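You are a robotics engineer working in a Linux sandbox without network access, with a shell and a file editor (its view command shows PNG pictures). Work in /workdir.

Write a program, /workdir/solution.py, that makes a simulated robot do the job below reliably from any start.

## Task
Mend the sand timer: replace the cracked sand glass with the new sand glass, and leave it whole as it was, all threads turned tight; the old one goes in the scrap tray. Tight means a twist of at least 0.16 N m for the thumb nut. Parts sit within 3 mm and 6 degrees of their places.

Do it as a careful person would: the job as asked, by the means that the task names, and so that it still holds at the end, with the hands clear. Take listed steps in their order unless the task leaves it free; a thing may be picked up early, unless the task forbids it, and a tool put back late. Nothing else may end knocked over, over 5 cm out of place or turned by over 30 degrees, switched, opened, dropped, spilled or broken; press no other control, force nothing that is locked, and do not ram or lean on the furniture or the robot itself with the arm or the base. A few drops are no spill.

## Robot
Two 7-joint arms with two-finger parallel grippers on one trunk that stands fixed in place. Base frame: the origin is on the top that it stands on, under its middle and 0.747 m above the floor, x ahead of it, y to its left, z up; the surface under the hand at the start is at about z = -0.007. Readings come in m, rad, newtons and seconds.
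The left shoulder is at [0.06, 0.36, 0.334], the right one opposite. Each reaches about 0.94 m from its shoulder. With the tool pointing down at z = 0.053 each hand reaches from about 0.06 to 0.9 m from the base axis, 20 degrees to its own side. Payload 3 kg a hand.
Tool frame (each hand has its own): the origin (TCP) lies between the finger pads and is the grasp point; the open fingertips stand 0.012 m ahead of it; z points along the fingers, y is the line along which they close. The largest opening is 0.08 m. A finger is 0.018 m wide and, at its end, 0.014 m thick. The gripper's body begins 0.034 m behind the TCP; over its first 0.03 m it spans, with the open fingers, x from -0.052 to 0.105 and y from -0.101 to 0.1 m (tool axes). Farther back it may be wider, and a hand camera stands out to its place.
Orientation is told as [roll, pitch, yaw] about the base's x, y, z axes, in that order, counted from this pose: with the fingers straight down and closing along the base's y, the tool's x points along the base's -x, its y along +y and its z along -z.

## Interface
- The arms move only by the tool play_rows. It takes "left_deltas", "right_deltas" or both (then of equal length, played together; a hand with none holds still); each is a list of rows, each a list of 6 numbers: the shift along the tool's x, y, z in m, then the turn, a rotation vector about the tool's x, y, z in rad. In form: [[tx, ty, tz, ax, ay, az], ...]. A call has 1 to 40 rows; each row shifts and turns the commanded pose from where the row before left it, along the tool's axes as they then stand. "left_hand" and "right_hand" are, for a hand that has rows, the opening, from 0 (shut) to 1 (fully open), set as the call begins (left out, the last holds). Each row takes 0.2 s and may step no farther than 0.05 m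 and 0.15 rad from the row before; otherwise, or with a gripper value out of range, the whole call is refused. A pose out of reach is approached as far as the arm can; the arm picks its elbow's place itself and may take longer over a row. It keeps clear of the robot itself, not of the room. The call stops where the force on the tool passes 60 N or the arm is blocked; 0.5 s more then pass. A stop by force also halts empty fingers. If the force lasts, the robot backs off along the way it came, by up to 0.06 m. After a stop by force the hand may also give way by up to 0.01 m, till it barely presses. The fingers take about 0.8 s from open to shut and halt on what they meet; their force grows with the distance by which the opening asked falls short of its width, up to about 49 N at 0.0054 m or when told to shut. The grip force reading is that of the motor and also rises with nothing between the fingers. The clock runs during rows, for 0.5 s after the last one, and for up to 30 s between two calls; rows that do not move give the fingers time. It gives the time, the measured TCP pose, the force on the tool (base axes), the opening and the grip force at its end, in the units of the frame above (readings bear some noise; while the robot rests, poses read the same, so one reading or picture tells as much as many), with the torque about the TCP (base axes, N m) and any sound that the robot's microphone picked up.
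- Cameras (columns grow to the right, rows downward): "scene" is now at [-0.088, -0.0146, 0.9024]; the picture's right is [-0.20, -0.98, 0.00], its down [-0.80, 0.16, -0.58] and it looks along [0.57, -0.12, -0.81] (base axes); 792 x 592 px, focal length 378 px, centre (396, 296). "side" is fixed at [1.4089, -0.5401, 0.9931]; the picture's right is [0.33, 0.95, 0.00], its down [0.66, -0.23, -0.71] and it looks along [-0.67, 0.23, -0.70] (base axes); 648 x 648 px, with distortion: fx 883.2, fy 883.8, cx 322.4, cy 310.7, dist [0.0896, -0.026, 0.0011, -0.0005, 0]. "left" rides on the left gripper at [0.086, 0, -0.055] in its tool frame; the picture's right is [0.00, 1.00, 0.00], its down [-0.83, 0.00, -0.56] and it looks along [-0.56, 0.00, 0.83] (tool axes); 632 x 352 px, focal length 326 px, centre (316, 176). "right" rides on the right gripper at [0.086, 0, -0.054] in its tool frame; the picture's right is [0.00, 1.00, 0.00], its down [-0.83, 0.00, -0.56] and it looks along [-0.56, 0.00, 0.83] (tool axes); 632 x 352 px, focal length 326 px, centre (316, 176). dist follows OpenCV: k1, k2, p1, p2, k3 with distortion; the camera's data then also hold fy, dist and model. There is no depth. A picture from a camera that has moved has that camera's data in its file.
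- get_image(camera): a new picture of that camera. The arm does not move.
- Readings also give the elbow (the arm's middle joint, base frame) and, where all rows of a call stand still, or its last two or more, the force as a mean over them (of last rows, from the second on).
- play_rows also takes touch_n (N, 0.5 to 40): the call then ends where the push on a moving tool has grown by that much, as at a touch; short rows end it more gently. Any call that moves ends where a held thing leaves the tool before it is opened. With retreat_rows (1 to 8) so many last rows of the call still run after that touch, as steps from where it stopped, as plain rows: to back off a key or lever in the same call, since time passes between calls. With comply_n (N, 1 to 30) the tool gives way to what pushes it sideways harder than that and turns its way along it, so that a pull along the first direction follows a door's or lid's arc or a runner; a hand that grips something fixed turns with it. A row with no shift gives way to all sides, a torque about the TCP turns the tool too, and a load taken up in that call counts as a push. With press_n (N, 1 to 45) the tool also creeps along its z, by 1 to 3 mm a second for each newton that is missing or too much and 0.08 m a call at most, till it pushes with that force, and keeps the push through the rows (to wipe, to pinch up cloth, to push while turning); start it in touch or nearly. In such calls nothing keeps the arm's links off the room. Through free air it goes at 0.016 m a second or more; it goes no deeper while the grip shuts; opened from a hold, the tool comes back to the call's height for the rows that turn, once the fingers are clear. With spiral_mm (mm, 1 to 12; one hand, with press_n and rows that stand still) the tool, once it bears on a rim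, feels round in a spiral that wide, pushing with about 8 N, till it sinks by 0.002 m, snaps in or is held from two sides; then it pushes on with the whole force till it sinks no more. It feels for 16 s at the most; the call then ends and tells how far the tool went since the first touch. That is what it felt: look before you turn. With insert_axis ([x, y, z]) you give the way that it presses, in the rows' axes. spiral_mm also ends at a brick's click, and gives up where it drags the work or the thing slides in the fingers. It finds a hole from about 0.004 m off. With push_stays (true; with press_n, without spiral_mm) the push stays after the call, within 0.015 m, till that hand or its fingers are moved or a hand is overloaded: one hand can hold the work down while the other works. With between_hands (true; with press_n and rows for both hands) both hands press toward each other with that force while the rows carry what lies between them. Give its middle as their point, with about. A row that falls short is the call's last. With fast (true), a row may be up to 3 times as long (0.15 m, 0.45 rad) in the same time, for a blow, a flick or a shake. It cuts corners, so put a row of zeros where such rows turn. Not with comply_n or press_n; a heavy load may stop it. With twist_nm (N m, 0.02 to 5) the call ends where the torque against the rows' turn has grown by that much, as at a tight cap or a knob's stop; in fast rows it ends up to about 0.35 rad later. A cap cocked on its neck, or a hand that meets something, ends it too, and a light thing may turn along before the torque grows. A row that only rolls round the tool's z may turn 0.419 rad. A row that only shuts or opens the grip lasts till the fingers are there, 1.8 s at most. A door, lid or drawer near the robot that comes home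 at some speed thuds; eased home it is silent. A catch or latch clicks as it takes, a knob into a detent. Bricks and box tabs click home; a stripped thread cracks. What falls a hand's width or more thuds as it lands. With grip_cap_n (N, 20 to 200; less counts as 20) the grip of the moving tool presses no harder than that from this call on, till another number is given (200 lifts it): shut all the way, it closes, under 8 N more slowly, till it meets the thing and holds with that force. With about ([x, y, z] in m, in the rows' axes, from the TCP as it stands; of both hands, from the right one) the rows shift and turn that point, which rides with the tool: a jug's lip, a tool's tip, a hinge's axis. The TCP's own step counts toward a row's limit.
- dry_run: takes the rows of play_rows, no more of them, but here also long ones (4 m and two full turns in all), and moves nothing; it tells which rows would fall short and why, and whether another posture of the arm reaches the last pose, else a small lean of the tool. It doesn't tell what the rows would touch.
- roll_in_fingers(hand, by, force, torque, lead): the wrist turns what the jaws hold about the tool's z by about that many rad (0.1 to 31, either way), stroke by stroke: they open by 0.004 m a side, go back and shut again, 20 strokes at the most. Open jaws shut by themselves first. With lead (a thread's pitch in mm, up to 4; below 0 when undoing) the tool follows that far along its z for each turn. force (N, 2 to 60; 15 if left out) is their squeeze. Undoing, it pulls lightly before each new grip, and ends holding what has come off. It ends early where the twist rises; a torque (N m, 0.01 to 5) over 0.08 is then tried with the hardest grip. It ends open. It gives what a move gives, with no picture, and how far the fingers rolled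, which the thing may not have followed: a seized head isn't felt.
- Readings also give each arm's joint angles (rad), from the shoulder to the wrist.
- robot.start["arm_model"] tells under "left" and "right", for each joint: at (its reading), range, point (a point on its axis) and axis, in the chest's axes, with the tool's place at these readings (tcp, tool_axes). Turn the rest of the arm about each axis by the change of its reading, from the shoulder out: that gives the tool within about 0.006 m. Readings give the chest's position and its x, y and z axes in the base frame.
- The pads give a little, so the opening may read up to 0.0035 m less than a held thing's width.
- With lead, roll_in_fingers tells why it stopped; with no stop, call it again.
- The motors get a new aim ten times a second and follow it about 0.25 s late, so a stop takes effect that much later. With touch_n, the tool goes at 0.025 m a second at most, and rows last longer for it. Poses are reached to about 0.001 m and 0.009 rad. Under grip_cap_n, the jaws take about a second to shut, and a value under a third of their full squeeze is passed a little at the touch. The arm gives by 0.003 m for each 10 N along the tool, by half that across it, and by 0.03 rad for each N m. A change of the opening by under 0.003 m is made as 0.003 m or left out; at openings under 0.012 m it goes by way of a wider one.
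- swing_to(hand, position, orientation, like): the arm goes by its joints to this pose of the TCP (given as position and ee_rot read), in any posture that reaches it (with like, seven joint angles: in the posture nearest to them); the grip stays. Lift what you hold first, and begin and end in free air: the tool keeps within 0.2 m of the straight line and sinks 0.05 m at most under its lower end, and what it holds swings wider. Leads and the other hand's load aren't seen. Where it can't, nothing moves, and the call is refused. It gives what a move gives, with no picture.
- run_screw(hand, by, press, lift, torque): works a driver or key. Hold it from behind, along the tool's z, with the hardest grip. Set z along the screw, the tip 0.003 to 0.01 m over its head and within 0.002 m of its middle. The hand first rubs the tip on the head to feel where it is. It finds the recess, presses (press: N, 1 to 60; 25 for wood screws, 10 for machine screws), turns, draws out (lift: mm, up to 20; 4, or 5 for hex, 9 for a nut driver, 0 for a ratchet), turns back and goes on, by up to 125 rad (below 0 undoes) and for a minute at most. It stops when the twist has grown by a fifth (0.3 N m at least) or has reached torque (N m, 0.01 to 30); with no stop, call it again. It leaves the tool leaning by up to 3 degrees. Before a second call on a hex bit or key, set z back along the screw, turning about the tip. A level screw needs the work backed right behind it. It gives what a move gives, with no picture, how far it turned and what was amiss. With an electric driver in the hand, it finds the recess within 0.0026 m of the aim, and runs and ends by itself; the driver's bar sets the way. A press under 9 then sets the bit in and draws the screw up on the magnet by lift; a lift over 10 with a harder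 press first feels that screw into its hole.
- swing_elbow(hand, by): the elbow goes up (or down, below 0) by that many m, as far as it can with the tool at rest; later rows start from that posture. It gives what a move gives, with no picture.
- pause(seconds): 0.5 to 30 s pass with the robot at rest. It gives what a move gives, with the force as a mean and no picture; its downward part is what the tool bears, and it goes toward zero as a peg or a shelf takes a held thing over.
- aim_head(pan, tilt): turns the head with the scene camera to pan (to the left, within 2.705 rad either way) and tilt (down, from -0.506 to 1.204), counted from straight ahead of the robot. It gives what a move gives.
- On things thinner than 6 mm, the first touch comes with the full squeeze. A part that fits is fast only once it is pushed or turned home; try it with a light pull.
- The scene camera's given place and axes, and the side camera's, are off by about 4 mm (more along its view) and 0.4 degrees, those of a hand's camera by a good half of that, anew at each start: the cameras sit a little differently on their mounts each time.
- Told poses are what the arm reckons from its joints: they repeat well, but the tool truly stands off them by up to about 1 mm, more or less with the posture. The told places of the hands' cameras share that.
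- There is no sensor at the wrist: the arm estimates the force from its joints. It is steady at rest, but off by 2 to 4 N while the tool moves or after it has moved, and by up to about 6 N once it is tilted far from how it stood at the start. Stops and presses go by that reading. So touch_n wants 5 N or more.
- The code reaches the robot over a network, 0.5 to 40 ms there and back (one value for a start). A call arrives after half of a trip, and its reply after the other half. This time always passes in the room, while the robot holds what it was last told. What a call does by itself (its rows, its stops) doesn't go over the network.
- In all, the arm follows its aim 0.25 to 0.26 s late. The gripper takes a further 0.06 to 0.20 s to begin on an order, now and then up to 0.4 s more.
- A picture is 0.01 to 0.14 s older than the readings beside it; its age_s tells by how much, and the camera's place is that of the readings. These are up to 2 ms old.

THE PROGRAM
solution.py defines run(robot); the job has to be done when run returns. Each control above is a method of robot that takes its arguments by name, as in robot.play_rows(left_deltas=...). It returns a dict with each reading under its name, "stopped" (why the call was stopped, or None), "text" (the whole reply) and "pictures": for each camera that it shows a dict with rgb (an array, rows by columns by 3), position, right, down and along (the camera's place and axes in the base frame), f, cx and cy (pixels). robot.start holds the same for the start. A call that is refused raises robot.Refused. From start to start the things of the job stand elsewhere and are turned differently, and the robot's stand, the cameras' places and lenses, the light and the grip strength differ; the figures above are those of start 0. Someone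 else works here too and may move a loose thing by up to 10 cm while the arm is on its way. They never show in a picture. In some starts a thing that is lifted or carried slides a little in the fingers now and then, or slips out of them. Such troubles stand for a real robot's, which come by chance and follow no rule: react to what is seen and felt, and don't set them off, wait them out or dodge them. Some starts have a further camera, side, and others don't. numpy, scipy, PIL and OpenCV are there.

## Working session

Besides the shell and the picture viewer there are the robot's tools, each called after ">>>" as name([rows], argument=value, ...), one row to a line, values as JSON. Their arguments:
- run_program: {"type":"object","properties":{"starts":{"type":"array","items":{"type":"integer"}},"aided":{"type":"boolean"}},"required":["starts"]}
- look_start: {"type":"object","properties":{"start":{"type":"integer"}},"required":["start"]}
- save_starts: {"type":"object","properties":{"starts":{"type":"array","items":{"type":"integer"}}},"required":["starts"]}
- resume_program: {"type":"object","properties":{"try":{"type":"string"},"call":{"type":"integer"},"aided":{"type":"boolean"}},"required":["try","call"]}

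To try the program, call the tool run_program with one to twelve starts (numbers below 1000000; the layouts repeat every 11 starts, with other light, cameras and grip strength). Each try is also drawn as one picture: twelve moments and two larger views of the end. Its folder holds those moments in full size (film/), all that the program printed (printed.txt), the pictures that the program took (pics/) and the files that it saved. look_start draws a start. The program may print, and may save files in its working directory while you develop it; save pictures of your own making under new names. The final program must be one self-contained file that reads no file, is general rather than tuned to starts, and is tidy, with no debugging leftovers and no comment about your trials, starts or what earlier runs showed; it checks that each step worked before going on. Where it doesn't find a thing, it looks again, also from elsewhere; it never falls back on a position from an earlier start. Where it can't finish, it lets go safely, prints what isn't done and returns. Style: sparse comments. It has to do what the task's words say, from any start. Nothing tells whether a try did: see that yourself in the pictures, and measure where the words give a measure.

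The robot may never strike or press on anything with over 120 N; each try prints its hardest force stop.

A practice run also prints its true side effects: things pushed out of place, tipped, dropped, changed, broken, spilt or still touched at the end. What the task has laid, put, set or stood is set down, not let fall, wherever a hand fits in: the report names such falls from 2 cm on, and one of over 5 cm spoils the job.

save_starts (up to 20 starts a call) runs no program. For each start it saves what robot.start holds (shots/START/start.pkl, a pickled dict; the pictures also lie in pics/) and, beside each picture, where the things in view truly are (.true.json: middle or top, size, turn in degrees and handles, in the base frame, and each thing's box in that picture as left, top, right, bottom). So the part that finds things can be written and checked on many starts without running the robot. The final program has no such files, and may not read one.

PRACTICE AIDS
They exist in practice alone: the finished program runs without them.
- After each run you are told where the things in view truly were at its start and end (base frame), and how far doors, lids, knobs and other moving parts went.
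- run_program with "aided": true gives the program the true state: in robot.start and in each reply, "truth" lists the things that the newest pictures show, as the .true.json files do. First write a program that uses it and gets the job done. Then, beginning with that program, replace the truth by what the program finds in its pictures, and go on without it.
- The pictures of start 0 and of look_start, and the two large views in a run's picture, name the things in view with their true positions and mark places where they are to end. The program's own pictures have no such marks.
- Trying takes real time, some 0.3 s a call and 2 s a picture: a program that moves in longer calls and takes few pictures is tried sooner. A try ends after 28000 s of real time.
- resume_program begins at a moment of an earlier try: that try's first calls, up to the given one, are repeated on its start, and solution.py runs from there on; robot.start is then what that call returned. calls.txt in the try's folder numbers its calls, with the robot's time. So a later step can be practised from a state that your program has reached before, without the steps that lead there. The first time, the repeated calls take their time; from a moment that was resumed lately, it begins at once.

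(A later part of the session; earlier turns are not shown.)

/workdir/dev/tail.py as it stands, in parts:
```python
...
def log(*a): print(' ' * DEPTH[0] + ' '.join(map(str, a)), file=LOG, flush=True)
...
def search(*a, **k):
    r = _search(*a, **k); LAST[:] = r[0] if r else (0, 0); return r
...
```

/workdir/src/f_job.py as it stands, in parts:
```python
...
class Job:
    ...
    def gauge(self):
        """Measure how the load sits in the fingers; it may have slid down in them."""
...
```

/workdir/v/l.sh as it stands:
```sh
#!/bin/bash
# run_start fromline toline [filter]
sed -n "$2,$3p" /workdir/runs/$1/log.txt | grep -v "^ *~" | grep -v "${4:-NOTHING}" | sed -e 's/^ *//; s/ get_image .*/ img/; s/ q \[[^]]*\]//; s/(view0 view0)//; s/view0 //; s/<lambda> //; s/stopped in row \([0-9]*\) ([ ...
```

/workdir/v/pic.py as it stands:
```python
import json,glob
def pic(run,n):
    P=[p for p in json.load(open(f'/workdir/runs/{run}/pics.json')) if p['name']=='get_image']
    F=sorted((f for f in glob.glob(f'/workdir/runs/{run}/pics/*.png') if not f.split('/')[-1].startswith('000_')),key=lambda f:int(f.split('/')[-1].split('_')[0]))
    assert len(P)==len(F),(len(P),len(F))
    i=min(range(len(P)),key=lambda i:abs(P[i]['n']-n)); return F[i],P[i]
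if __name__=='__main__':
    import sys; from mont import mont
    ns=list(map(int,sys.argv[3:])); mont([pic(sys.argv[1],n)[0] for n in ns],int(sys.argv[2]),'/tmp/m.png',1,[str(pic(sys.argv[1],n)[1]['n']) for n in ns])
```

```bash
cd /workdir; for s in 2 3 5 7 11 12 15 17 19 20 21; do echo == $s $(grep -m1 -oE "hand=0 .*o2[0-9.]+ g[0-9]+" runs/024_start$s/log.txt | grep -oE "g[0-9]+$"); awk '/> loosen/{f=1} /= loosen/{f=0} f&&/follow/{print $0}' runs/024_start$s/log.txt | sed -E 's/.*nut ([123]) \(([a-z0-9 ]+)\) -> ([-0-9.e]+).*/\1:\3/' | tr '\n' ' ' | cut -c1-600; echo; done; cat dev/g_nuts_single.py | sed -n 45,120p
```

```text
== 2 g49
1:-0.001368 1:-0.0006236 2:-0.0005274 2:-0.0006477 3:0.0324 3:0.01368 

== 3 g63
1:0.01913 1:0.0002934 2:-0.007524 2:-0.0008112 3:0.4853 3:-0.5099 3:0.007777 3:0.0008196 

== 5 g39
1:0.001263 1:7.805e-05 2:-0.006206 2:-0.001722 3:0.4634 3:-0.4891 3:0.004987 3:-0.001374 

== 7 g64
1:0.006833 1:-0.004344 2:0.01124 2:-0.002367 3:0.04305 3:-2.494e-05 

== 11 g67
1:0.002282 1:0.0023 2:0.009816 2:-0.01029 3:-0.001892 3:-0.0006639 

== 12 g52
1:0.002338 1:0.002411 

== 15 g37
1:0.0373 1:-0.000671 2:0.4962 2:-0.5043 2:0.4733 2:-0.4865 2:0.4847 2:-0.5048 2:0.4844 2:-0.5062 2:0.4809 2:-0.5048 2:0.3286 2:-0.2872 2:0.01848 2:-0.0001854 3:0.5175 3:-0.5113 3:0.4928 3:-0.5075 3:0.4995 3:-0.5084 3:0.5126 3:-0.4989 3:0.4956 3:-0.503 3:0.5056 3:-0.5038 3:0.507 3:-0.5141 3:0.4977 3:-0.5036 3:0.5063 3:-0.5065 3:0.5174 3:-0.5084 3:0.4973 3:-0.4996 3:0.4978 3:-0.5071 3:0.5106 3:-0.4996 3:0.5068 3:-0.5061 3:0.4943 3:-0.4961 3:0.5029 3:-0.4921 3:0.4963 3:-0.4468 3:0.1379 3:0.002597 

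== 17 g34
1:0.2391 1:-0.001691 2:0.519 2:-0.5167 2:0.5168 2:-0.5234 2:0.5157 2:-0.5269 2:0.5114 2:-0.5287 2:0.5079 2:-0.5293 2:0.4785 2:-0.5221 2:0.4887 2:-0.5221 2:0.3267 2:-0.5252 2:0.525 2:-0.5277 2:0.5199 2:-0.524 2:0.5172 2:-0.5228 2:0.5283 2:-0.5235 2:0.5195 2:-0.5165 2:0.5248 2:-0.5232 2:0.5214 2:-0.5186 2:0.5176 2:-0.5208 2:0.5121 2:-0.5226 2:0.498 2:-0.5171 2:0.4658 2:-0.5075 2:0.01644 2:0.003528 3:0.4388 3:-0.5273 3:0.5016 3:-0.5301 3:0.5138 3:-0.5166 3:0.518 3:-0.5162 3:0.515 3:-0.5231 3:0.5182 3:-0.5205 3:0.5153 3:-0.5216 3:0.5118 3:-0.5178 3:0.5193 3:-0.5192 3:0.5148 3:-0.5227 3:0.5203 3:-0

== 19 g32
1:0.003535 1:-0.001278 2:-0.0004055 2:0.001773 3:0.01003 3:0.002612 

== 20 g61
1:0.1097 1:0.0001781 2:0.5064 2:-0.5096 2:0.5086 2:-0.5133 2:0.5 2:-0.5184 2:0.5036 2:-0.5207 2:0.5052 2:-0.5157 2:0.4929 2:-0.5182 2:0.501 2:-0.5214 2:0.504 2:-0.5146 2:0.5031 2:-0.5188 2:0.5105 2:-0.5178 2:0.4821 2:-0.4581 2:-0.003397 2:0.0003815 3:0.4888 3:-0.4974 3:0.4579 3:-0.4855 3:0.2605 3:-0.011 

== 21 g46
1:0.002818 1:-0.0008026 2:0.0072 2:0.0007519 3:0.0001185 3:0.006061 


    def grip_nut(self, nut):
        """A light push down and toward the middle keeps all three feet on the table, so the timer doesn't swing."""
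        arm = self.arm
        arm.move(upright(self.at_nut(nut, 0).p, arm.aim.yaw), 0.005)
        if abs(arm.jaws(0.0) - nut.width) > 0.004:
            raise Trouble(f"{nut.name} can't be gripped")
        arm.shift(0.0008 * self.inward(nut) - 4 * GIVE * UP)

    def turn_nut(self, nut, angle, **options):
        stopped = self.arm.roll(angle, UP * angle / TURN * PITCH, **options)
        if stopped:
            raise Trouble(f"{nut.name} doesn't turn: {stopped}")
        self.fitted[nut] = float(np.clip(self.fitted[nut] + angle / TURN * PITCH, 0, THREAD))

    def regrip(self, nut, twist):
        """Let a nut go and wind the wrist back; returns the timer's swing and the nut's height as they are seen."""
        arm = self.arm
        arm.ease(**{f"{arm.side}_hand": nut.opening / arm.SPAN})
        views = [self.look()]
        arm.wind(twist)
        views.append(self.look())
        return self.follow(nut, views), self.nut_rise(nut, views)

    def unscrew(self, nut):
        arm = self.arm
        self.reach_nut(nut, -Arm.TWIST)
        left = THREAD - self.fitted[nut] + 0.6 * PITCH
        for _ in range(20):
            self.grip_nut(nut)
            self.turn_nut(nut, STROKE)
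            swing, rise = self.regrip(nut, -Arm.TWIST)
            left = max(left - (STROKE - swing) / TURN * PITCH, THREAD - rise - 0.0008)
            if left < 0 and self.lift_nut(nut):
                return
        raise Trouble(f"{nut.name} doesn't come off")

    def lift_nut(self, nut):
        """Lift a nut a little, and on if the timer stays behind."""
        arm, before = self.arm, self.frame.pose
        arm.move(upright(self.at_nut(nut, 0).p, arm.aim.yaw), 0.005, 0.0007)
        if not self.grasp(nut):
            return False
        rise = self.fitted.pop(nut)
        arm.shift(UP * 0.008, 4)
        if self.recognise(self.look(), self.frame) and np.linalg.norm(self.frame.pose.p - before.p) < 0.003:
            arm.shift(UP * 0.025, 3)
            return True
        arm.shift(-UP * 0.008, 4)
        self.let_go()
        self.frame.pose, self.fitted[nut] = before, rise
        return False

    def screw_on(self, nut):
        """Start a nut on its stud and run it down to just short of its seat."""
        arm, frame = self.arm, self.frame
        self.pinpoint(frame, lambda: arm.twisted(frame.pose.apply(nut.seat + UP * (0.035 + nut.grip)), Arm.TWIST))
        score, held = self.gauge()
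        if score > nut.sure and np.linalg.norm(held.p - arm.held.p) > 0.001:
            arm.held = held
        hand = upright(frame.pose.apply(nut.seat + UP * THREAD), arm.aim.yaw + arm.held.yaw) @ arm.held.inverse()
        arm.move(hand.nudged([0, 0, 0.007, 0, 0, 0]), 0.01, 0.0005)
        if arm.lower(hand.nudged([0, 0, -0.003, 0, 0, 0])) > 0.0055:
            raise Trouble(f"{nut.name} doesn't go onto its stud")
        arm.shift(0.0006 * self.inward(nut) - 2 * GIVE * UP)
        self.fitted[nut], arm.load = THREAD, None
        self.turn_nut(nut, -STROKE, about=arm.held.p)
        for count in range(14):
            swing, rise = self.regrip(nut, Arm.TWIST)
            self.fitted[nut] -= swing / TURN * PITCH
            if abs(rise - self.fitted[nut]) > 0.0008:
                self.fitted[nut] = rise
            if count > 3 and rise > THREAD - PITCH:
                break
            angle = min(STROKE, (self.fitted[nut] / PITCH - 0.15) * 12 // 1 * TURN / 12)
            if angle <= 0:
```

```bash
cd /workdir; n=$(grep -n "> loosen thumb nut 2" runs/024_start20/log.txt | head -1 | cut -d: -f1); W=170 v/l.sh 024_start20 $n $((n+76)); echo; n=$(grep -n "> loosen thumb nut 2" runs/024_start20/log.txt | tail -1 | cut -d: -f1); W=170 v/l.sh 024_start20 $((n+50)) $((n+76))
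```

```text
> loosen n2
160 [407.0,-43.0,167.7] [-0.1,0.0,-47.5] F [0.3,1.0,2.0] o29.2 g0
161 _hand=0 [407.0,-43.0,167.7] [-0.1,0.0,-47.5] F [0.4,0.9,1.9] o22.4 g61
162 [409.8,-43.3,167.7] [-0.1,0.0,-47.6] F [-2.1,0.1,12.6] o22.4 g62
163 [410.1,-43.9,167.9] [0.0,0.0,-17.8] F [-0.4,-0.5,12.3] o22.4 g61
164 [410.1,-44.0,167.9] [0.0,0.0,-17.8] F [-1.3,-0.4,4.8] o22.4 g61
. 165 img
= follow n2 (view0) -> 0.5064 s0.72 rise 0.08 nut [410.3,-44.0,151.1]y59.1 ERR[0.3,0.3,-0.7]y0.1 t0
166 [409.8,-44.1,167.9] [0.0,-0.2,-47.5] F [0.3,0.0,1.4] o22.4 g61
167 [409.8,-44.1,167.9] [0.0,-0.2,-47.4] F [-0.4,0.7,2.5] o22.4 g61
168 _hand=0.3625 [409.8,-44.1,167.8] [0.0,-0.2,-47.4] F [0.1,0.6,1.3] o29.2 g0
. 169 img
= offset n2 [409.8,-44.1,151.0]y0.0 -> [0.5,0.0,0.0] 
170 [409.8,-44.1,167.8] [0.0,-0.2,-47.9] F [-0.3,0.9,1.6] o29.2 g0
. 171 img
= follow n2 -> -0.5096 s0.72 rise 0.00 nut [410.2,-44.4,151.0]y29.9 ERR[0.1,-1.0,-0.7]y-0.1 t0
= nut_rise n2 -> 0.0005552 
172 [409.8,-44.1,167.8] [0.0,-0.2,-47.9] F [-0.1,0.8,1.7] o29.2 g0
173 _hand=0 [409.9,-45.1,167.5] [0.0,-0.2,-47.9] F [0.0,0.3,1.4] o22.4 g61
174 [414.2,-45.1,167.9] [0.0,-0.2,-47.9] F [-3.4,0.6,15.9] o22.4 g61
175 [415.2,-45.2,167.8] [0.3,-0.1,-18.2] F [-2.2,1.6,15.5] o22.4 g61
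176 [415.2,-45.8,167.6] [0.2,-0.1,-18.2] F [-1.6,0.2,2.1] o22.4 g61
. 177 img
= follow n2 (view0) -> 0.5086 s0.73 rise 0.08 nut [414.6,-45.5,151.1]y59.0 ERR[-0.4,-0.3,-0.7]y-0.0 t0
178 [415.5,-45.4,167.7] [0.2,-0.2,-48.0] F [0.5,0.3,2.3] o22.4 g61
179 [415.4,-45.3,167.7] [0.2,-0.2,-47.8] F [0.9,-0.2,1.6] o22.4 g61
180 _hand=0.3625 [415.2,-45.4,168.4] [0.0,0.0,-47.9] F [-0.8,0.1,0.0] o29.2 g0
. 181 img
= offset n2 [415.2,-45.4,151.0]y0.0 -> [-0.5,0.5,0.0] 
182 [415.2,-45.5,167.3] [0.0,0.0,-48.4] F [0.3,0.6,0.7] o29.2 g0
. 183 img
= follow n2 -> -0.5133 s0.73 rise 0.00 nut [415.1,-45.0,151.0]y29.6 ERR[-0.1,-0.7,-0.7]y-0.4 t0
= nut_rise n2 -> 0.0004912 
184 [415.2,-45.5,167.4] [0.0,0.0,-48.4] F [0.3,0.7,0.8] o29.2 g0
185 _hand=0 [415.2,-45.5,167.4] [0.0,0.1,-48.4] F [0.5,1.0,0.9] o22.4 g61
186 [420.7,-45.9,167.3] [0.1,0.1,-48.3] F [-2.5,2.1,22.4] o22.4 g61
187 [422.1,-46.1,167.5] [0.3,-0.1,-18.7] F [0.1,-0.1,21.4] o22.4 g61
188 [422.0,-46.1,167.5] [0.3,0.0,-18.6] F [-0.7,0.4,0.7] o22.4 g61
. 189 img
= follow n2 (view0) -> 0.5 s0.72 rise 0.08 nut [421.4,-46.0,151.1]y58.2 ERR[0.4,-0.4,-0.7]y-0.8 t0
190 [421.8,-46.3,167.5] [0.2,0.0,-48.7] F [0.0,1.1,1.4] o22.4 g62
191 [422.0,-46.5,167.5] [0.2,-0.1,-48.7] F [-0.6,2.2,0.8] o22.4 g61
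192 _hand=0.3625 [422.0,-46.4,167.5] [0.2,-0.1,-48.6] F [-0.3,1.7,0.9] o29.2 g0
. 193 img
= offset n2 [422.0,-46.4,151.0]y0.0 -> [-0.5,0.0,0.0] 
194 [421.9,-46.4,167.4] [0.2,-0.1,-49.1] F [0.1,1.0,0.3] o29.2 g0
. 195 img
= follow n2 -> -0.5184 s0.71 rise 0.00 nut [421.5,-46.0,151.0]y28.5 ERR[-0.1,-0.5,-0.7]y-0.5 t0
= nut_rise n2 -> 0.0005947 
196 [422.0,-46.5,167.4] [0.2,-0.1,-49.1] F [0.2,0.8,0.3] o29.2 g0

= nut_rise n2 -> 0.0006016 
325 [461.9,-54.1,167.7] [0.1,-0.1,-52.8] F [-0.3,0.3,1.0] o29.2 g0
326 _hand=0 [461.9,-54.0,166.5] [0.1,-0.1,-52.8] F [0.1,-0.1,1.8] o22.4 g61
327 [467.3,-55.3,166.9] [0.2,-0.1,-52.8] F [-2.7,2.3,22.8] o22.4 g61
328 [467.9,-55.1,166.8] [0.4,-0.2,-22.9] F [-3.6,2.7,21.7] o22.4 g61
329 [467.9,-55.1,166.9] [0.3,-0.3,-23.0] F [-1.3,0.5,1.7] o22.4 g61
. 330 img
= follow n2 (view0) -> -0.003397 s0.74 rise 0.08 nut [467.4,-55.0,151.1]y23.6 ERR[-0.3,-0.7,-0.7]y-0.4 t0
331 [467.9,-55.1,166.9] [0.3,-0.3,-23.0] F [-1.2,0.2,1.7] o22.4 g61
332 _hand=0.3625 [468.0,-55.1,166.8] [0.1,0.2,-23.0] F [-1.7,0.6,1.7] o29.2 g0
. 333 img
= offset n2 [468.0,-55.1,151.1]y0.0 -> [-0.5,0.0,0.0] 
334 [468.1,-55.2,167.2] [0.1,0.2,-53.2] F [-0.3,-0.2,1.5] o29.2 g0
. 335 img
= follow n2 -> 0.0003815 s0.70 rise 0.08 nut [467.3,-55.2,151.1]y23.6 ERR[-0.4,-0.9,-0.7]y-0.4 t0
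= nut_rise n2 -> 0.0005713 
= loosen n2 -> (0.0003815 0.0005713) 
336 [467.2,-55.4,167.1] [0.1,0.2,-53.1] F [0.3,0.3,2.0] o29.2 g0
```

```bash
cd /workdir; n=$(grep -n "> take cracked" runs/024_start3/log.txt | head -1 | cut -d: -f1); sed -n "$n,\$p" runs/024_start3/log.txt | grep -v "^ *~" | cut -c1-260 | head -50; cat runs/024_start3/printed.txt; ls runs/024_start3 runs/024_start3/film
```

```text
> take cracked glass
 . 454 t616 r 1 [0.0,0.0,0.0] 0.00 _hand=0.55 > p [380.0,-119.3,62.1] [0.3,0.4,46.0] F [-0.5,-1.8,-2.1] q [0.60,0.21,0.04] o44.4 g0
 . 455 t618 r 3 [-0.2,0.3,-39.7] -0.00 > p [380.9,-118.9,101.8] [0.3,0.4,46.0] F [-0.4,-1.5,-1.4] q [0.59,0.08,0.06] o44.4 g0
 . 456 t621 r 14 [-147.6,163.0,-102.4] 1.76 > p [556.0,68.1,203.7] [0.1,0.0,-55.0] F [-1.5,-2.0,-0.4] q [0.76,0.46,-0.05] o44.4 g0
 . 457 t622 r 2 [0.6,0.3,0.0] -0.00 > p [555.9,68.9,203.5] [0.1,0.0,-55.0] F [-1.2,-2.0,-0.4] q [0.76,0.46,-0.05] o44.4 g0
 . 458 get_image right timer[556,69,81]y65 new s[501,269,62]y-107 cork [380,-120,2]y76 top p[401,0,9]y85 thumb[460,-119,6]y4 thumb[421,120,6]y62 thumb[540,-99,6]y161 crack[554,69,84]y65
 = recognise view0 timer -> True s0.50 [555.5,69.5,-4.0]y34.9
 . 459 t625 r 12 [0.0,0.2,-0.0] -1.57 > p [555.8,68.7,203.4] [0.1,-0.1,34.8] F [-1.2,-1.6,-0.1] q [0.54,0.46,0.20] o44.4 g0
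 . 460 t626 r 2 [-0.2,0.2,-0.1] -0.00 > p [555.8,68.7,203.5] [0.1,-0.1,34.7] F [-1.3,-1.6,-0.1] q [0.54,0.46,0.20] o44.4 g0
 . 461 get_image right timer[556,69,81]y65 new s[501,269,62]y-107 top p[401,0,9]y85 thumb[460,-119,6]y4 thumb[421,120,6]y62 thumb[540,-99,6]y161 crack[554,69,84]y65
 = pinpoint timer station -> (view0 view0) [555.4,69.2,-4.0]y34.8 ERR[-0.6,0.2,0.3]y-0.2 t0
 . 462 t628 r 4 [0.0,-0.0,40.0] -0.00 > p [556.0,69.6,164.3] [0.0,-0.1,34.6] F [-0.5,-1.0,0.2] q [0.54,0.53,0.19] o44.4 g0
 . 463 t628 r 2 [0.5,-0.0,0.2] 0.00 > p [555.9,69.6,164.1] [0.0,-0.1,34.6] F [-0.5,-1.1,0.2] q [0.54,0.53,0.19] o44.4 g0
 . 464 t631 r 12 [0.0,0.0,20.1] 0.00 uch_n=5 > p [555.7,69.5,143.8] [0.0,0.0,34.6] F [0.3,-0.8,-0.6] q [0.55,0.56,0.18] o44.4 g0
 = lower [555.4,69.2,144.0]y34.9 -> -0.0002 
 . 465 t632 r 1 [0.0,0.0,0.0] 0.00 _hand=0 > p [555.7,69.5,143.7] [0.0,-0.1,34.6] F [0.5,-0.7,-0.5] q [0.55,0.56,0.18] o29.2 g63
 = grasp cracked glass -> True 
 . 466 t635 r 9 [-0.0,-0.0,-24.0] 0.00 > p [555.6,69.4,168.1] [0.1,-0.1,34.6] F [-0.4,-2.0,-2.1] q [0.54,0.52,0.19] o29.2 g63
 . 467 t636 r 3 [-0.0,-0.0,-20.0] 0.00 > p [556.4,69.0,187.8] [0.1,0.0,34.6] F [-1.5,-2.1,-2.5] q [0.54,0.49,0.20] o29.2 g62
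> scrap cracked glass
 . 468 t637 r 5 [0.7,0.5,-119.0] 0.00 > p [555.1,68.9,307.4] [0.1,-0.1,34.6] F [-1.1,-0.6,-1.2] q [0.53,0.35,0.22] o0.0 g49 heard: thud stopped in row 5 (right hand): the held thing left the tool; the commanded pose is now the measured one
. 469 t638 r 1 [0.0,0.0,0.0] 0.00 > p [555.1,68.9,307.5] [0.1,-0.1,34.7] F [-1.1,-0.4,-1.1] q [0.53,0.35,0.22] o0.0 g48
. 470 t639 r 1 [0.0,0.0,0.0] 0.00 _hand=0.0875 > p [555.1,68.9,307.5] [0.1,-0.1,34.7] F [-1.1,-0.5,-1.1] q [0.53,0.35,0.22] o6.0 g0
. 471 t641 r 7 [-0.0,0.0,-18.5] 0.00 > p [555.1,68.7,326.4] [0.1,-0.1,34.6] F [-1.4,-1.5,-1.8] q [0.52,0.34,0.22] o6.0 g0
. 472 t642 r 1 [0.0,0.0,0.0] 0.00 _hand=1 > p [555.1,68.7,326.2] [0.1,0.0,34.6] F [-1.4,-1.5,-1.7] q [0.52,0.34,0.22] o79.8 g0
. 473 t646 r 13 [0.1,0.4,-0.0] -1.66 > p [555.2,69.1,326.0] [-0.1,20.0,131.9] F [-0.4,-0.5,-2.4] q [0.49,0.37,0.38] o79.8 g0
. 474 swing_to right [0.79,0.35,0.02,1.63,-0.38,1.22,-1.35]
. 475 t648 r 3 [-17.1,-0.0,46.9] 0.00 > p [554.4,68.4,275.8] [0.0,19.9,131.8] F [-1.0,0.6,-2.1] q [0.78,0.39,0.02] o79.8 g0
. 476 get_image right timer[556,69,81]y65 new s[501,269,62]y-107 cork [380,-120,2]y76 top p[401,0,9]y85 thumb[460,-119,6]y4 thumb[421,120,6]y62 thumb[540,-99,6]y161 crack[527,158,34]y-19t115
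. 477 t651 r 13 [-0.0,0.0,0.0] 1.50 > p [554.6,69.0,275.6] [-0.3,20.0,40.0] F [0.5,-0.6,-0.6] q [0.79,0.63,-0.10] o79.8 g0
. 478 get_image right timer[556,69,81]y65 new s[501,269,62]y-107 top p[401,0,9]y85 thumb[460,-119,6]y4 thumb[421,120,6]y62 thumb[540,-99,6]y161 crack[527,158,34]y-19t115
. 479 t654 r 12 [0.0,0.0,0.0] 1.41 > p [554.7,68.6,276.1] [0.0,20.4,-46.0] F [-2.0,-2.7,-0.4] q [0.85,0.41,-0.27] o79.8 g0
. 480 swing_to right [0.62,0.40,0.01,1.67,0.38,1.15,1.26]
. 481 get_image right timer[556,69,81]y65 new s[501,269,62]y-107 cork [380,-120,2]y76 top p[401,0,9]y85 thumb[460,-119,6]y4 thumb[421,120,6]y62 thumb[540,-99,6]y161 crack[527,158,34]y-19t115
Traceback (most recent call last):
  File "solution.py", line 1427, in run
    main(job)
  File "solution.py", line 1434, in main
    def main(job): job.mend()
  File "solution.py", line 1335, in mend
    self.persist(self.carry, self.old, self.scrap, self.tray)
  File "solution.py", line 1307, in persist
    return step(*args)
  File "solution.py", line 1323, in carry
    self.find_fallen(part)
  File "solution.py", line 1441, in find_fallen
    if t>5: raise RuntimeError('lying')
            ^^^^^^^^^^^^^^^^^^^^^^^^^^^
RuntimeError: lying

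Mishap: the cracked glass slipped out of the fingers
FELL 481 cracked glass from [554.6,68.9,189.7]y34.8t0.2 to [527.0,158.0,-24.0]y-19.0 tilt 115
FAILED 481 655.5 RuntimeError('lying') File "solution.py", line 1441, in find_fallen
runs/024_start3:
calls.txt
film
film.png
log.txt
mounts.json
pics
pics.json
printed.txt
solution.py

runs/024_start3/film:
00_0s.png
01_19s.png
02_67s.png
03_89s.png
04_113s.png
05_160s.png
06_202s.png
07_281s.png
08_350s.png
09_434s.png
10_597s.png
11_656s.png
```

```bash
cd /workdir; n=$(grep -n "> take top plate" runs/024_start5/log.txt | head -1 | cut -d: -f1); sed -n "$n,\$p" runs/024_start5/log.txt | grep -v "^ *~" | cut -c1-260 | sed -n 14,50p; cat runs/024_start5/printed.txt; ls runs/024_start5
```

```text
 = lower [495.1,-196.1,170.2]y34.5 -> 0.0003 
 . 408 t553 r 1 [0.0,0.0,0.0] 0.00 _hand=0 > p [494.7,-196.1,170.4] [0.1,0.1,34.5] F [-0.4,0.2,-0.8] q [0.22,0.03,0.14] o24.8 g39
 = grasp top plate -> True 
 . 409 t556 r 9 [0.0,0.0,-24.0] 0.00 > p [495.1,-196.2,194.1] [0.1,0.1,34.5] F [0.4,-1.7,-2.7] q [0.22,-0.02,0.14] o24.8 g40
 . 410 t557 r 3 [0.0,0.0,-20.0] 0.00 > p [494.9,-196.4,214.5] [0.1,0.0,34.5] F [0.5,0.8,-1.7] q [0.22,-0.07,0.14] o24.8 g40
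> park top plate
 = free_place top plate ([542.9,-163.3,-5.3,532.7,-152.0,-5.3,520.0,-143.8,-5.3,505.6,-139.1,-5.3,490.5,-138.3,-5.3,475.7,-141.5,-5.3,462.2,-148.3,-5.3,451.0,-158.5,-5.3,442.7,-171.2,-5.3,438.0,-185.6,-5.3,437.2,-200.7,-5.3,440.4,-215.5,-5.3,447.3,-229.0,-5.3,
 . 411 t558 r 10 [-152.8,-160.2,56.9] -0.42 > p [616.1,-191.9,211.7] [0.0,0.0,47.6] F [-0.6,0.8,-1.3] q [0.18,0.24,0.12] o0.0 g27 heard: thud stopped in row 5 (right hand): the held thing left the tool; the commanded pose is now the measured one
. 412 t559 r 1 [0.0,0.0,0.0] 0.00 > p [616.1,-192.0,211.7] [-0.1,0.0,47.6] F [-0.1,1.1,-0.9] q [0.18,0.24,0.12] o0.0 g28
. 413 t560 r 1 [0.0,0.0,0.0] 0.00 _hand=0.0875 > p [616.1,-192.0,211.6] [-0.1,0.0,47.6] F [0.0,1.1,-0.9] q [0.18,0.24,0.12] o6.0 g0
. 414 t562 r 7 [0.0,0.0,-45.0] 0.00 > p [615.8,-192.1,257.1] [-0.1,0.0,47.5] F [0.4,1.6,-0.6] q [0.18,0.18,0.12] o6.0 g0
. 415 t563 r 1 [0.0,0.0,0.0] 0.00 _hand=1 > p [615.9,-192.1,257.1] [-0.1,0.0,47.6] F [0.3,1.7,-0.6] q [0.18,0.18,0.12] o79.8 g0
. 416 t564 r 2 [0.0,0.0,-18.0] 0.00 > p [615.9,-192.2,275.1] [-0.1,0.0,47.5] F [0.1,-0.2,-1.9] q [0.18,0.15,0.12] o79.8 g0
. 417 t566 r 9 [-0.3,-0.1,-0.0] -1.03 > p [615.5,-191.8,275.5] [-0.1,20.1,107.9] F [2.1,-0.2,0.8] q [0.21,0.18,0.18] o79.8 g0
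. 418 t567 r 2 [-0.0,-0.3,0.3] 0.00 > p [616.4,-191.7,274.9] [-0.1,20.1,107.7] F [1.4,-0.5,0.4] q [0.21,0.18,0.18] o79.8 g0
. 419 get_image right 
. 420 t571 r 13 [-0.0,0.0,0.0] 1.50 > p [616.4,-191.4,274.6] [0.1,20.2,16.0] F [-0.4,-0.5,-1.4] q [0.24,0.37,0.06] o79.8 g0
. 421 get_image right 
. 422 t574 r 12 [-0.0,0.0,-0.0] 1.41 > p [615.9,-191.8,274.6] [0.0,20.2,-70.0] F [-0.3,-0.8,-1.7] q [0.25,0.19,-0.05] o79.8 g0
. 423 get_image right 
Traceback (most recent call last):
  File "solution.py", line 1427, in run
    main(job)
  File "solution.py", line 1434, in main
    def main(job): job.mend()
  File "solution.py", line 1334, in mend
    self.persist(self.carry, part, self.park, frame)
  File "solution.py", line 1307, in persist
    return step(*args)
  File "solution.py", line 1323, in carry
    self.find_fallen(part)
  File "solution.py", line 1440, in find_fallen
    q,t=true_of(self,part,part.pose.p); print('FELL',self.robot.n,part.name,'from',show(p0),'to',show(q),'tilt',t)
    ^^^
TypeError: cannot unpack non-iterable NoneType object

mounts [0.0,0.0,0.0][0.00,0.00,0.00] [-1.2,-1.1,-1.8][0.09,-0.10,-0.03] real 944.9970381259918
Mishap: the top plate slipped out of the fingers
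FAILED 423 573.5 TypeError('cannot unpack non-iterable NoneType object') File "solution.py", line 1440, in find_fallen
calls.txt
film
film.png
log.txt
mounts.json
pics
pics.json
printed.txt
solution.py
```

```bash
cd /workdir/v; python pic.py 024_start5 2 404 419 421 423; cp /tmp/m.png /tmp/m5.png; python pic.py 024_start3 2 461 476 478 481; cp /tmp/m.png /tmp/m3.png
```

```text
(no output)
```

View /tmp/m5.png

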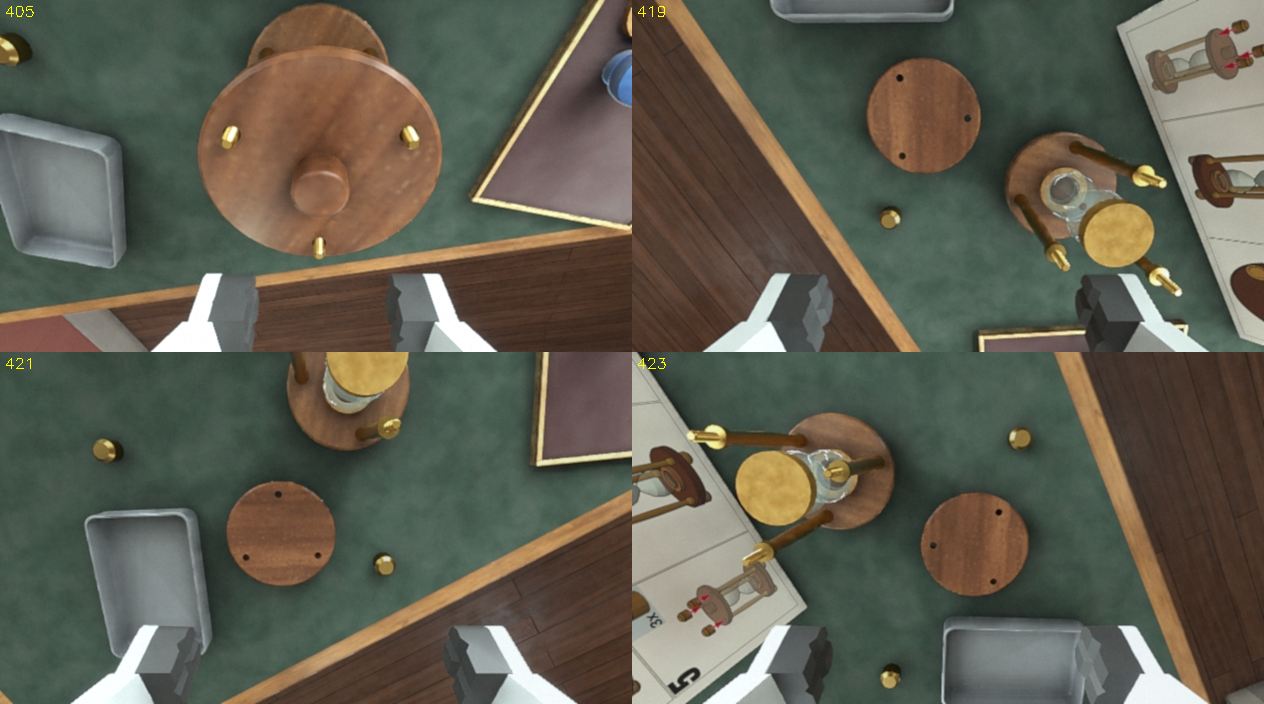

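View /tmp/m3.png

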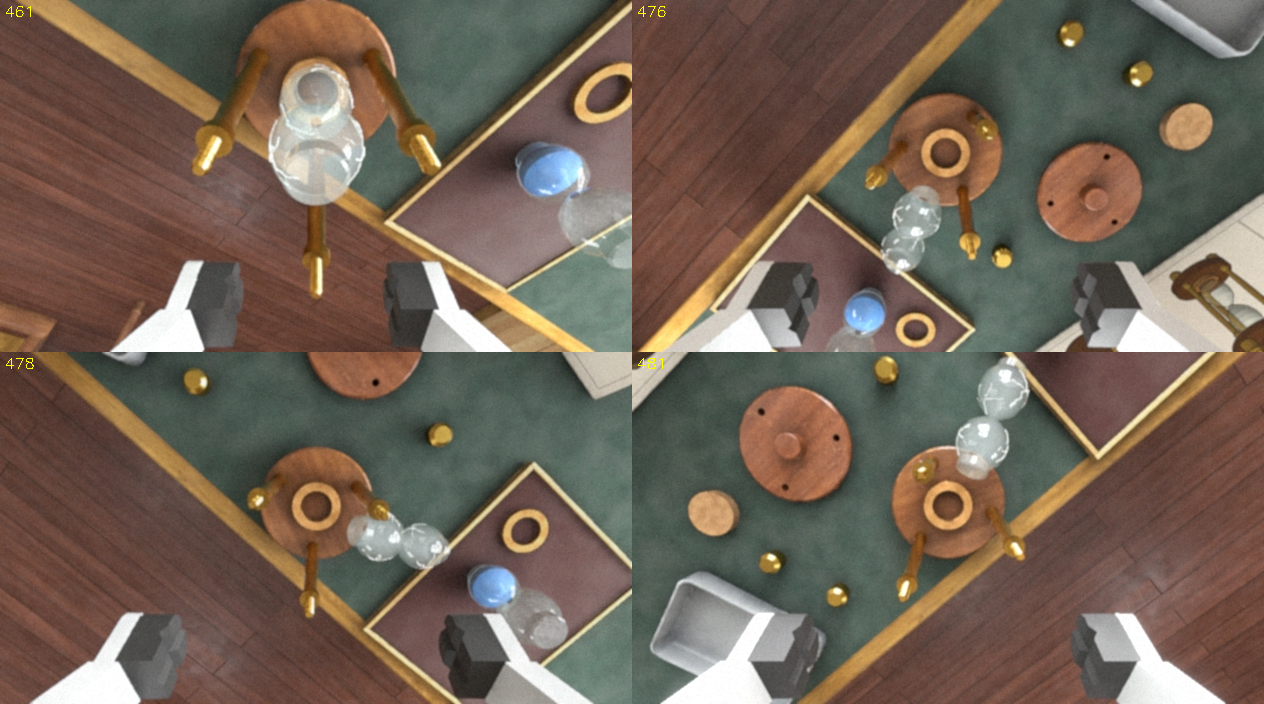

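```bash
cd /workdir; for f in runs/*/log.txt; do grep -n -H "left the tool" $f | cut -c1-200; done; echo; grep -h "FELL" runs/*/printed.txt; echo; python - <<'E'
import glob,re
nom={'nut':-16.5,'plate':-24.5,'cup':-14,'glass':-118}
for f in sorted(glob.glob('runs/02*/log.txt')):
    out=[]
    for l in open(f):
        m=re.search(r'= gauge.*held \[([^\]]*)\]\S*(?: TRUE \[([^\]]*)\]t(\S+))?',l)
        if m:
            z=float((m[2] or m[1]).split(',')[2]); out.append('%.0f'%z+('t'+m[3] if m[3] and float(m[3])>1 else ''))
    print(f[5:-8],' '.join(out))
E
```

```text
runs/008_start3/log.txt:16:15 go 502.6 p [0.5094,0.3237,0.2453] e [-34.6,264.7,-4.7] [-0.005,0.007,-1.215] F [-1.5,-0.4,0.3] T [-0.04,-0.11,-0.03] 0.0 45.8 heard: thud stopped in row 3 (left hand): th
runs/012_start2/log.txt:44:44 by 48.1 p [0.4346,0.2821,0.1816] e [-1.4,1.1,-0.4] [0,0,-0.212] F [-0.6,-0.3,0.2] T [-0.11,-0.13,-0.1] 0.0 35.5 stopped in row 3 (left hand): the held thing left the tool
runs/012_start5/log.txt:41:41 by 41.9 p [0.3431,0.0122,0.1813] e [0.1,0.2,-0.7] [0.002,0.002,-0.892] F [-0.9,1,0] T [-0.21,-0.09,-0.03] 0.0 18.3 stopped in row 3 (left hand): the held thing left the t
runs/014_start0/log.txt:216: . 146 t195 r 20 [-28.1,155.2,71.3] -2.65 > p [546.7,-113.7,171.0] [-0.5,0.3,30.0] F [0.0,-0.4,0.2] T [-0.14,0.03,0.04] o0.0 g38 stopped in row 14 (right hand): the held th
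runs/024_start12/log.txt:280: . 129 t196 r 22 [-56.0,-221.7,147.9] -2.91 > p [558.8,-227.3,193.3] [0.0,0.2,-6.9] F [-0.4,-1.6,0.0] q [0.30,0.11,-0.04] o0.0 g40 heard: thud stopped in row 7 (right hand
runs/024_start21/log.txt:1080: . 495 t693 l 3 [0.0,-0.0,-20.0] 0.00 > p [434.0,357.3,145.1] [0.0,0.0,-30.1] F [1.3,-0.5,0.2] q [0.24,-0.14,-0.25] o0.0 g24 stopped in row 1 (left hand): the held thing 
runs/024_start3/log.txt:1027: . 468 t637 r 5 [0.7,0.5,-119.0] 0.00 > p [555.1,68.9,307.4] [0.1,-0.1,34.6] F [-1.1,-0.6,-1.2] q [0.53,0.35,0.22] o0.0 g49 heard: thud stopped in row 5 (right hand): the 
runs/024_start5/log.txt:900: . 411 t558 r 10 [-152.8,-160.2,56.9] -0.42 > p [616.1,-191.9,211.7] [0.0,0.0,47.6] F [-0.6,0.8,-1.3] q [0.18,0.24,0.12] o0.0 g27 heard: thud stopped in row 5 (right hand):

FELL 140 thumb nut 1 from [558.3,-227.2,177.1]y139.5t0.2 to [542.0,-232.0,-2.0]y126.0 tilt 0
FELL 509 new glass from [434.0,357.3,26.4]y0.0 to [433.0,357.0,2.0]y74.0 tilt 0
FELL 481 cracked glass from [554.6,68.9,189.7]y34.8t0.2 to [527.0,158.0,-24.0]y-19.0 tilt 115

020_start0 
020_start1 
020_start2 
020_start3 
020_start7 
021_start10 
021_start4 
021_start5 
021_start6 
021_start8 
021_start9 
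022_start2 
023_start0 
024_start11 -17 -17 -18 -25 -14 -118 -118 -14 -24 -16 -16 -16
024_start12 
024_start15 -17 -18 -16 -25 -12 -118 -118 -14 -23 -16 -17 -16
024_start17 -16 -17
024_start19 -17 -17 -17 -30 -13 -118 -118 -13 -29 -16 -16 -18
024_start2 -17 -17 -17 -31 -13 -118 -118 -14 -25 -17 -15 -17
024_start20 -17 -17 -17 -24 -30 -13 -118 -116 -13 -25 -16 -17 -16
024_start21 -18 -18 -18 -25 -15 -119 -121 -15 -24 -17 -17 -16
024_start3 -18 -18 -17 -25 -14
024_start5 -16 -16 -17
024_start7 -17 -17 -17 -18 -17 -31 -13 -117 -118 -13 -27 -16 -16 -16
```

```bash
cd /workdir; for s in 19 2 20 7; do echo == $s; awk '/= grasp top plate/{f=1} /> let_go/{f=0} f' runs/024_start$s/log.txt | grep -v "^ *~" | grep -v free_place | sed -E 's/ q \[[^]]*\]//; s/get_image .*(top p\[[^ ]*).*/img \1/; s/stopped in row.*/STOP/' | cut -c1-150 | head -${N:-15}; done
```

```text
== 19
 = grasp top plate -> True 
 . 405 t546 r 9 [-0.0,0.0,-24.0] 0.00 > p [511.1,-207.1,189.7] [0.0,0.3,27.9] F [1.3,-0.1,-1.6] o24.7 g33
 . 406 t547 r 3 [-0.0,0.0,-20.0] 0.00 > p [511.0,-207.4,209.7] [0.0,0.3,27.9] F [0.4,0.5,-0.9] o24.7 g33
> park top plate
 . 407 t551 r 18 [-130.7,-408.5,141.2] 0.66 > p [699.8,-580.8,68.1] [-0.1,-0.3,-10.1] F [0.2,-0.3,-0.2] o24.5 g33
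 . 408 t552 r 2 [0.1,0.3,8.1] -0.00 > p [699.3,-579.8,60.0] [-0.1,-0.3,-10.1] F [1.4,-1.5,-0.6] o24.5 g33
 . 409 img top p[699,-580,43]y18t1
 = gauge -> None held [-0.6,-0.0,-29.7]y-1.7t0.2 TRUE [-0.4,-0.2,-30.0]t1
 . 410 t553 r 2 [-0.9,0.1,-0.1] -0.03 > p [700.9,-580.2,60.2] [-0.1,0.0,-8.3] F [1.2,0.5,-1.3] o24.5 g33
 . 411 t554 r 4 [-0.1,0.0,32.4] -0.00 > p [700.5,-579.7,28.1] [0.0,0.0,-8.4] F [-0.5,0.0,-0.1] o24.5 g32
 . 412 t555 r 2 [-0.2,-0.2,0.4] 0.00 > p [700.5,-579.7,27.8] [0.0,0.0,-8.3] F [-0.4,0.1,-0.1] o24.5 g33
 . 413 t556 r 2 [-0.2,-0.2,0.2] 0.00 > p [701.3,-580.1,27.3] [0.0,0.0,-8.3] F [-0.1,0.8,-0.6] o24.5 g34
 . 414 t558 r 7 [-0.0,0.0,11.7] 0.00 uch_n=5 > p [701.6,-580.4,20.2] [0.0,0.0,-8.3] F [-0.6,0.2,-0.2] o24.5 g33 STOP
 . 415 t559 r 4 [0.0,0.0,4.6] 0.00 uch_n=5 > p [700.8,-580.4,19.9] [0.0,0.0,-8.3] F [-0.1,0.2,-0.5] o24.5 g33 STOP
 = lower [700.7,-580.1,15.6]y-8.2t0.2 -> 0.004339 
== 2
 = grasp top plate -> True 
 . 408 t570 r 9 [-0.0,0.0,-24.0] 0.00 > p [366.0,73.1,194.7] [0.0,-0.2,84.9] F [0.7,-1.9,-0.9] o24.6 g49
 . 409 t571 r 3 [-0.0,0.0,-20.0] 0.00 > p [365.8,73.0,214.8] [0.0,-0.2,84.9] F [0.1,0.2,-1.1] o24.6 g48
> park top plate
 . 410 t573 r 7 [144.5,-91.0,13.4] 0.06 > p [439.6,-79.9,201.4] [-0.1,0.3,81.1] F [2.3,-0.8,-0.1] o24.2 g49
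 . 411 t574 r 6 [-0.0,0.0,136.8] 0.00 > p [440.2,-80.3,64.3] [-0.1,0.2,81.2] F [1.6,-0.5,-1.5] o24.2 g49
 . 412 img top p[440,-80,46]y109
 = gauge -> None held [0.3,-0.1,-30.8]y-2.2t0.2 TRUE [0.4,0.3,-31.3]t0
 . 413 t575 r 2 [0.3,0.1,0.4] -0.04 > p [440.2,-80.4,63.9] [0.0,-0.1,83.7] F [1.0,-0.3,-1.8] o24.2 g50
 . 414 t577 r 4 [0.1,-0.0,30.2] 0.00 > p [439.9,-80.3,33.3] [0.0,-0.1,83.7] F [1.4,-1.4,1.1] o24.2 g49
 . 415 t578 r 2 [0.1,0.0,-0.5] 0.00 > p [440.0,-80.5,34.3] [0.0,-0.1,83.7] F [1.3,-1.3,0.3] o24.2 g49
 . 416 t580 r 8 [0.1,-0.0,12.2] 0.00 uch_n=5 > p [440.4,-80.4,26.7] [-0.1,-0.1,83.7] F [0.7,-0.7,1.6] o24.2 g49 STOP
 . 417 t581 r 4 [0.0,0.0,4.6] 0.00 uch_n=5 > p [440.0,-80.3,26.7] [-0.1,-0.1,83.7] F [2.1,-0.8,1.7] o24.2 g49 STOP
 = lower [439.9,-80.5,22.1]y83.8t0.2 -> 0.004624 
 = grasp top plate -> True 
== 20
 = grasp top plate -> True 
 . 589 t738 r 9 [0.0,0.0,-24.0] 0.00 > p [502.2,-61.3,189.4] [0.1,0.0,52.4] F [-0.2,0.5,-1.2] o24.8 g61
 . 590 t740 r 3 [0.0,0.0,-20.0] 0.00 > p [501.9,-61.3,208.8] [0.1,0.0,52.4] F [0.1,-1.0,-0.1] o24.8 g61
> park top plate
 . 591 t741 r 2 [0.0,0.0,-0.2] 0.00 > p [501.7,-61.4,209.6] [0.1,0.0,52.4] F [0.4,-1.0,-0.3] o24.8 g61
 . 592 t744 r 14 [257.6,-209.4,135.4] 0.50 > p [440.3,-380.2,73.9] [-0.1,0.0,24.1] F [1.4,0.6,-0.3] o24.8 g61
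 . 593 t745 r 2 [0.0,-0.0,15.0] -0.00 > p [440.8,-380.2,58.5] [0.0,0.0,24.1] F [0.3,-0.1,2.9] o24.8 g62
 . 594 img top p[441,-380,48]y54
 = gauge -> None held [-0.1,-0.3,-23.3]y0.2t0.3 TRUE [0.3,0.1,-23.5]t0
 . 595 t746 r 2 [0.4,0.2,0.5] 0.00 > p [440.8,-380.3,58.6] [0.0,0.0,24.1] F [0.5,0.1,3.3] o24.8 g61
 . 596 t747 r 2 [0.4,0.6,0.1] 0.00 > p [439.8,-380.2,58.4] [0.0,0.0,24.1] F [-0.2,-0.5,2.3] o24.8 g61
 . 597 t748 r 4 [-0.3,-0.4,37.2] -0.00 > p [439.7,-379.3,21.6] [0.2,-0.5,24.1] F [1.9,-0.4,2.1] o24.5 g61
 . 598 t749 r 2 [-0.0,-0.4,0.2] 0.00 > p [440.5,-380.5,21.6] [0.2,-0.5,24.1] F [1.6,0.1,0.9] o24.1 g61
 . 599 t750 r 2 [0.2,0.6,0.2] 0.00 > p [439.5,-379.2,21.5] [0.3,-0.5,24.1] F [1.1,-0.8,1.0] o24.1 g61
 . 600 t751 r 8 [0.1,-0.0,12.2] 0.00 uch_n=5 > p [439.8,-379.1,21.5] [0.2,-0.5,24.1] F [1.9,-1.0,0.8] o24.1 g61 STOP
== 7
 = grasp top plate -> True 
 . 456 t641 l 9 [-0.0,-0.0,-24.0] 0.00 > p [504.3,139.2,194.9] [0.0,-0.2,-5.4] F [1.5,-1.4,0.1] o24.2 g64
 . 457 t642 l 3 [-0.0,-0.0,-20.0] 0.00 > p [504.1,139.2,215.0] [0.0,-0.1,-5.4] F [0.1,-1.8,-2.0] o24.2 g64
> park top plate
 . 458 t643 l 2 [0.0,0.0,0.2] 0.00 > p [504.2,139.2,214.9] [0.0,-0.1,-5.4] F [0.1,-1.8,-2.0] o24.2 g64
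 . 459 swing_to left [0.14,0.02,0.32,2.38,-0.01,0.74,0.37]
 . 460 swing_to left [0.14,0.02,0.32,2.38,-0.01,0.74,0.38]
 . 461 swing_to left [0.14,0.02,0.32,2.38,-0.01,0.74,0.38]
 . 462 swing_to left [0.14,0.02,0.32,2.38,-0.01,0.74,0.38]
 . 463 t651 l 10 [-53.0,-205.3,48.8] 1.24 > p [420.2,-59.6,165.9] [0.0,0.0,-76.2] F [-0.3,-1.0,0.0] o23.8 g64
 . 464 swing_to left [0.73,0.26,0.13,2.21,-0.06,0.68,-0.43]
 . 465 t654 l 5 [0.0,0.0,100.2] 0.00 > p [420.4,-60.2,65.1] [0.2,-0.1,-76.3] F [-0.4,-1.0,-1.2] o23.8 g65
 . 466 img top p[420,-61,47]y76
 = gauge -> None held [-0.4,-0.6,-30.7]y122.2t0.4 TRUE [0.6,-0.7,-31.1]t0
 . 467 t655 l 2 [-0.1,0.6,0.2] 0.04 > p [420.8,-60.5,64.8] [0.1,-0.3,-78.6] F [0.8,-0.2,-0.7] o23.8 g64
```

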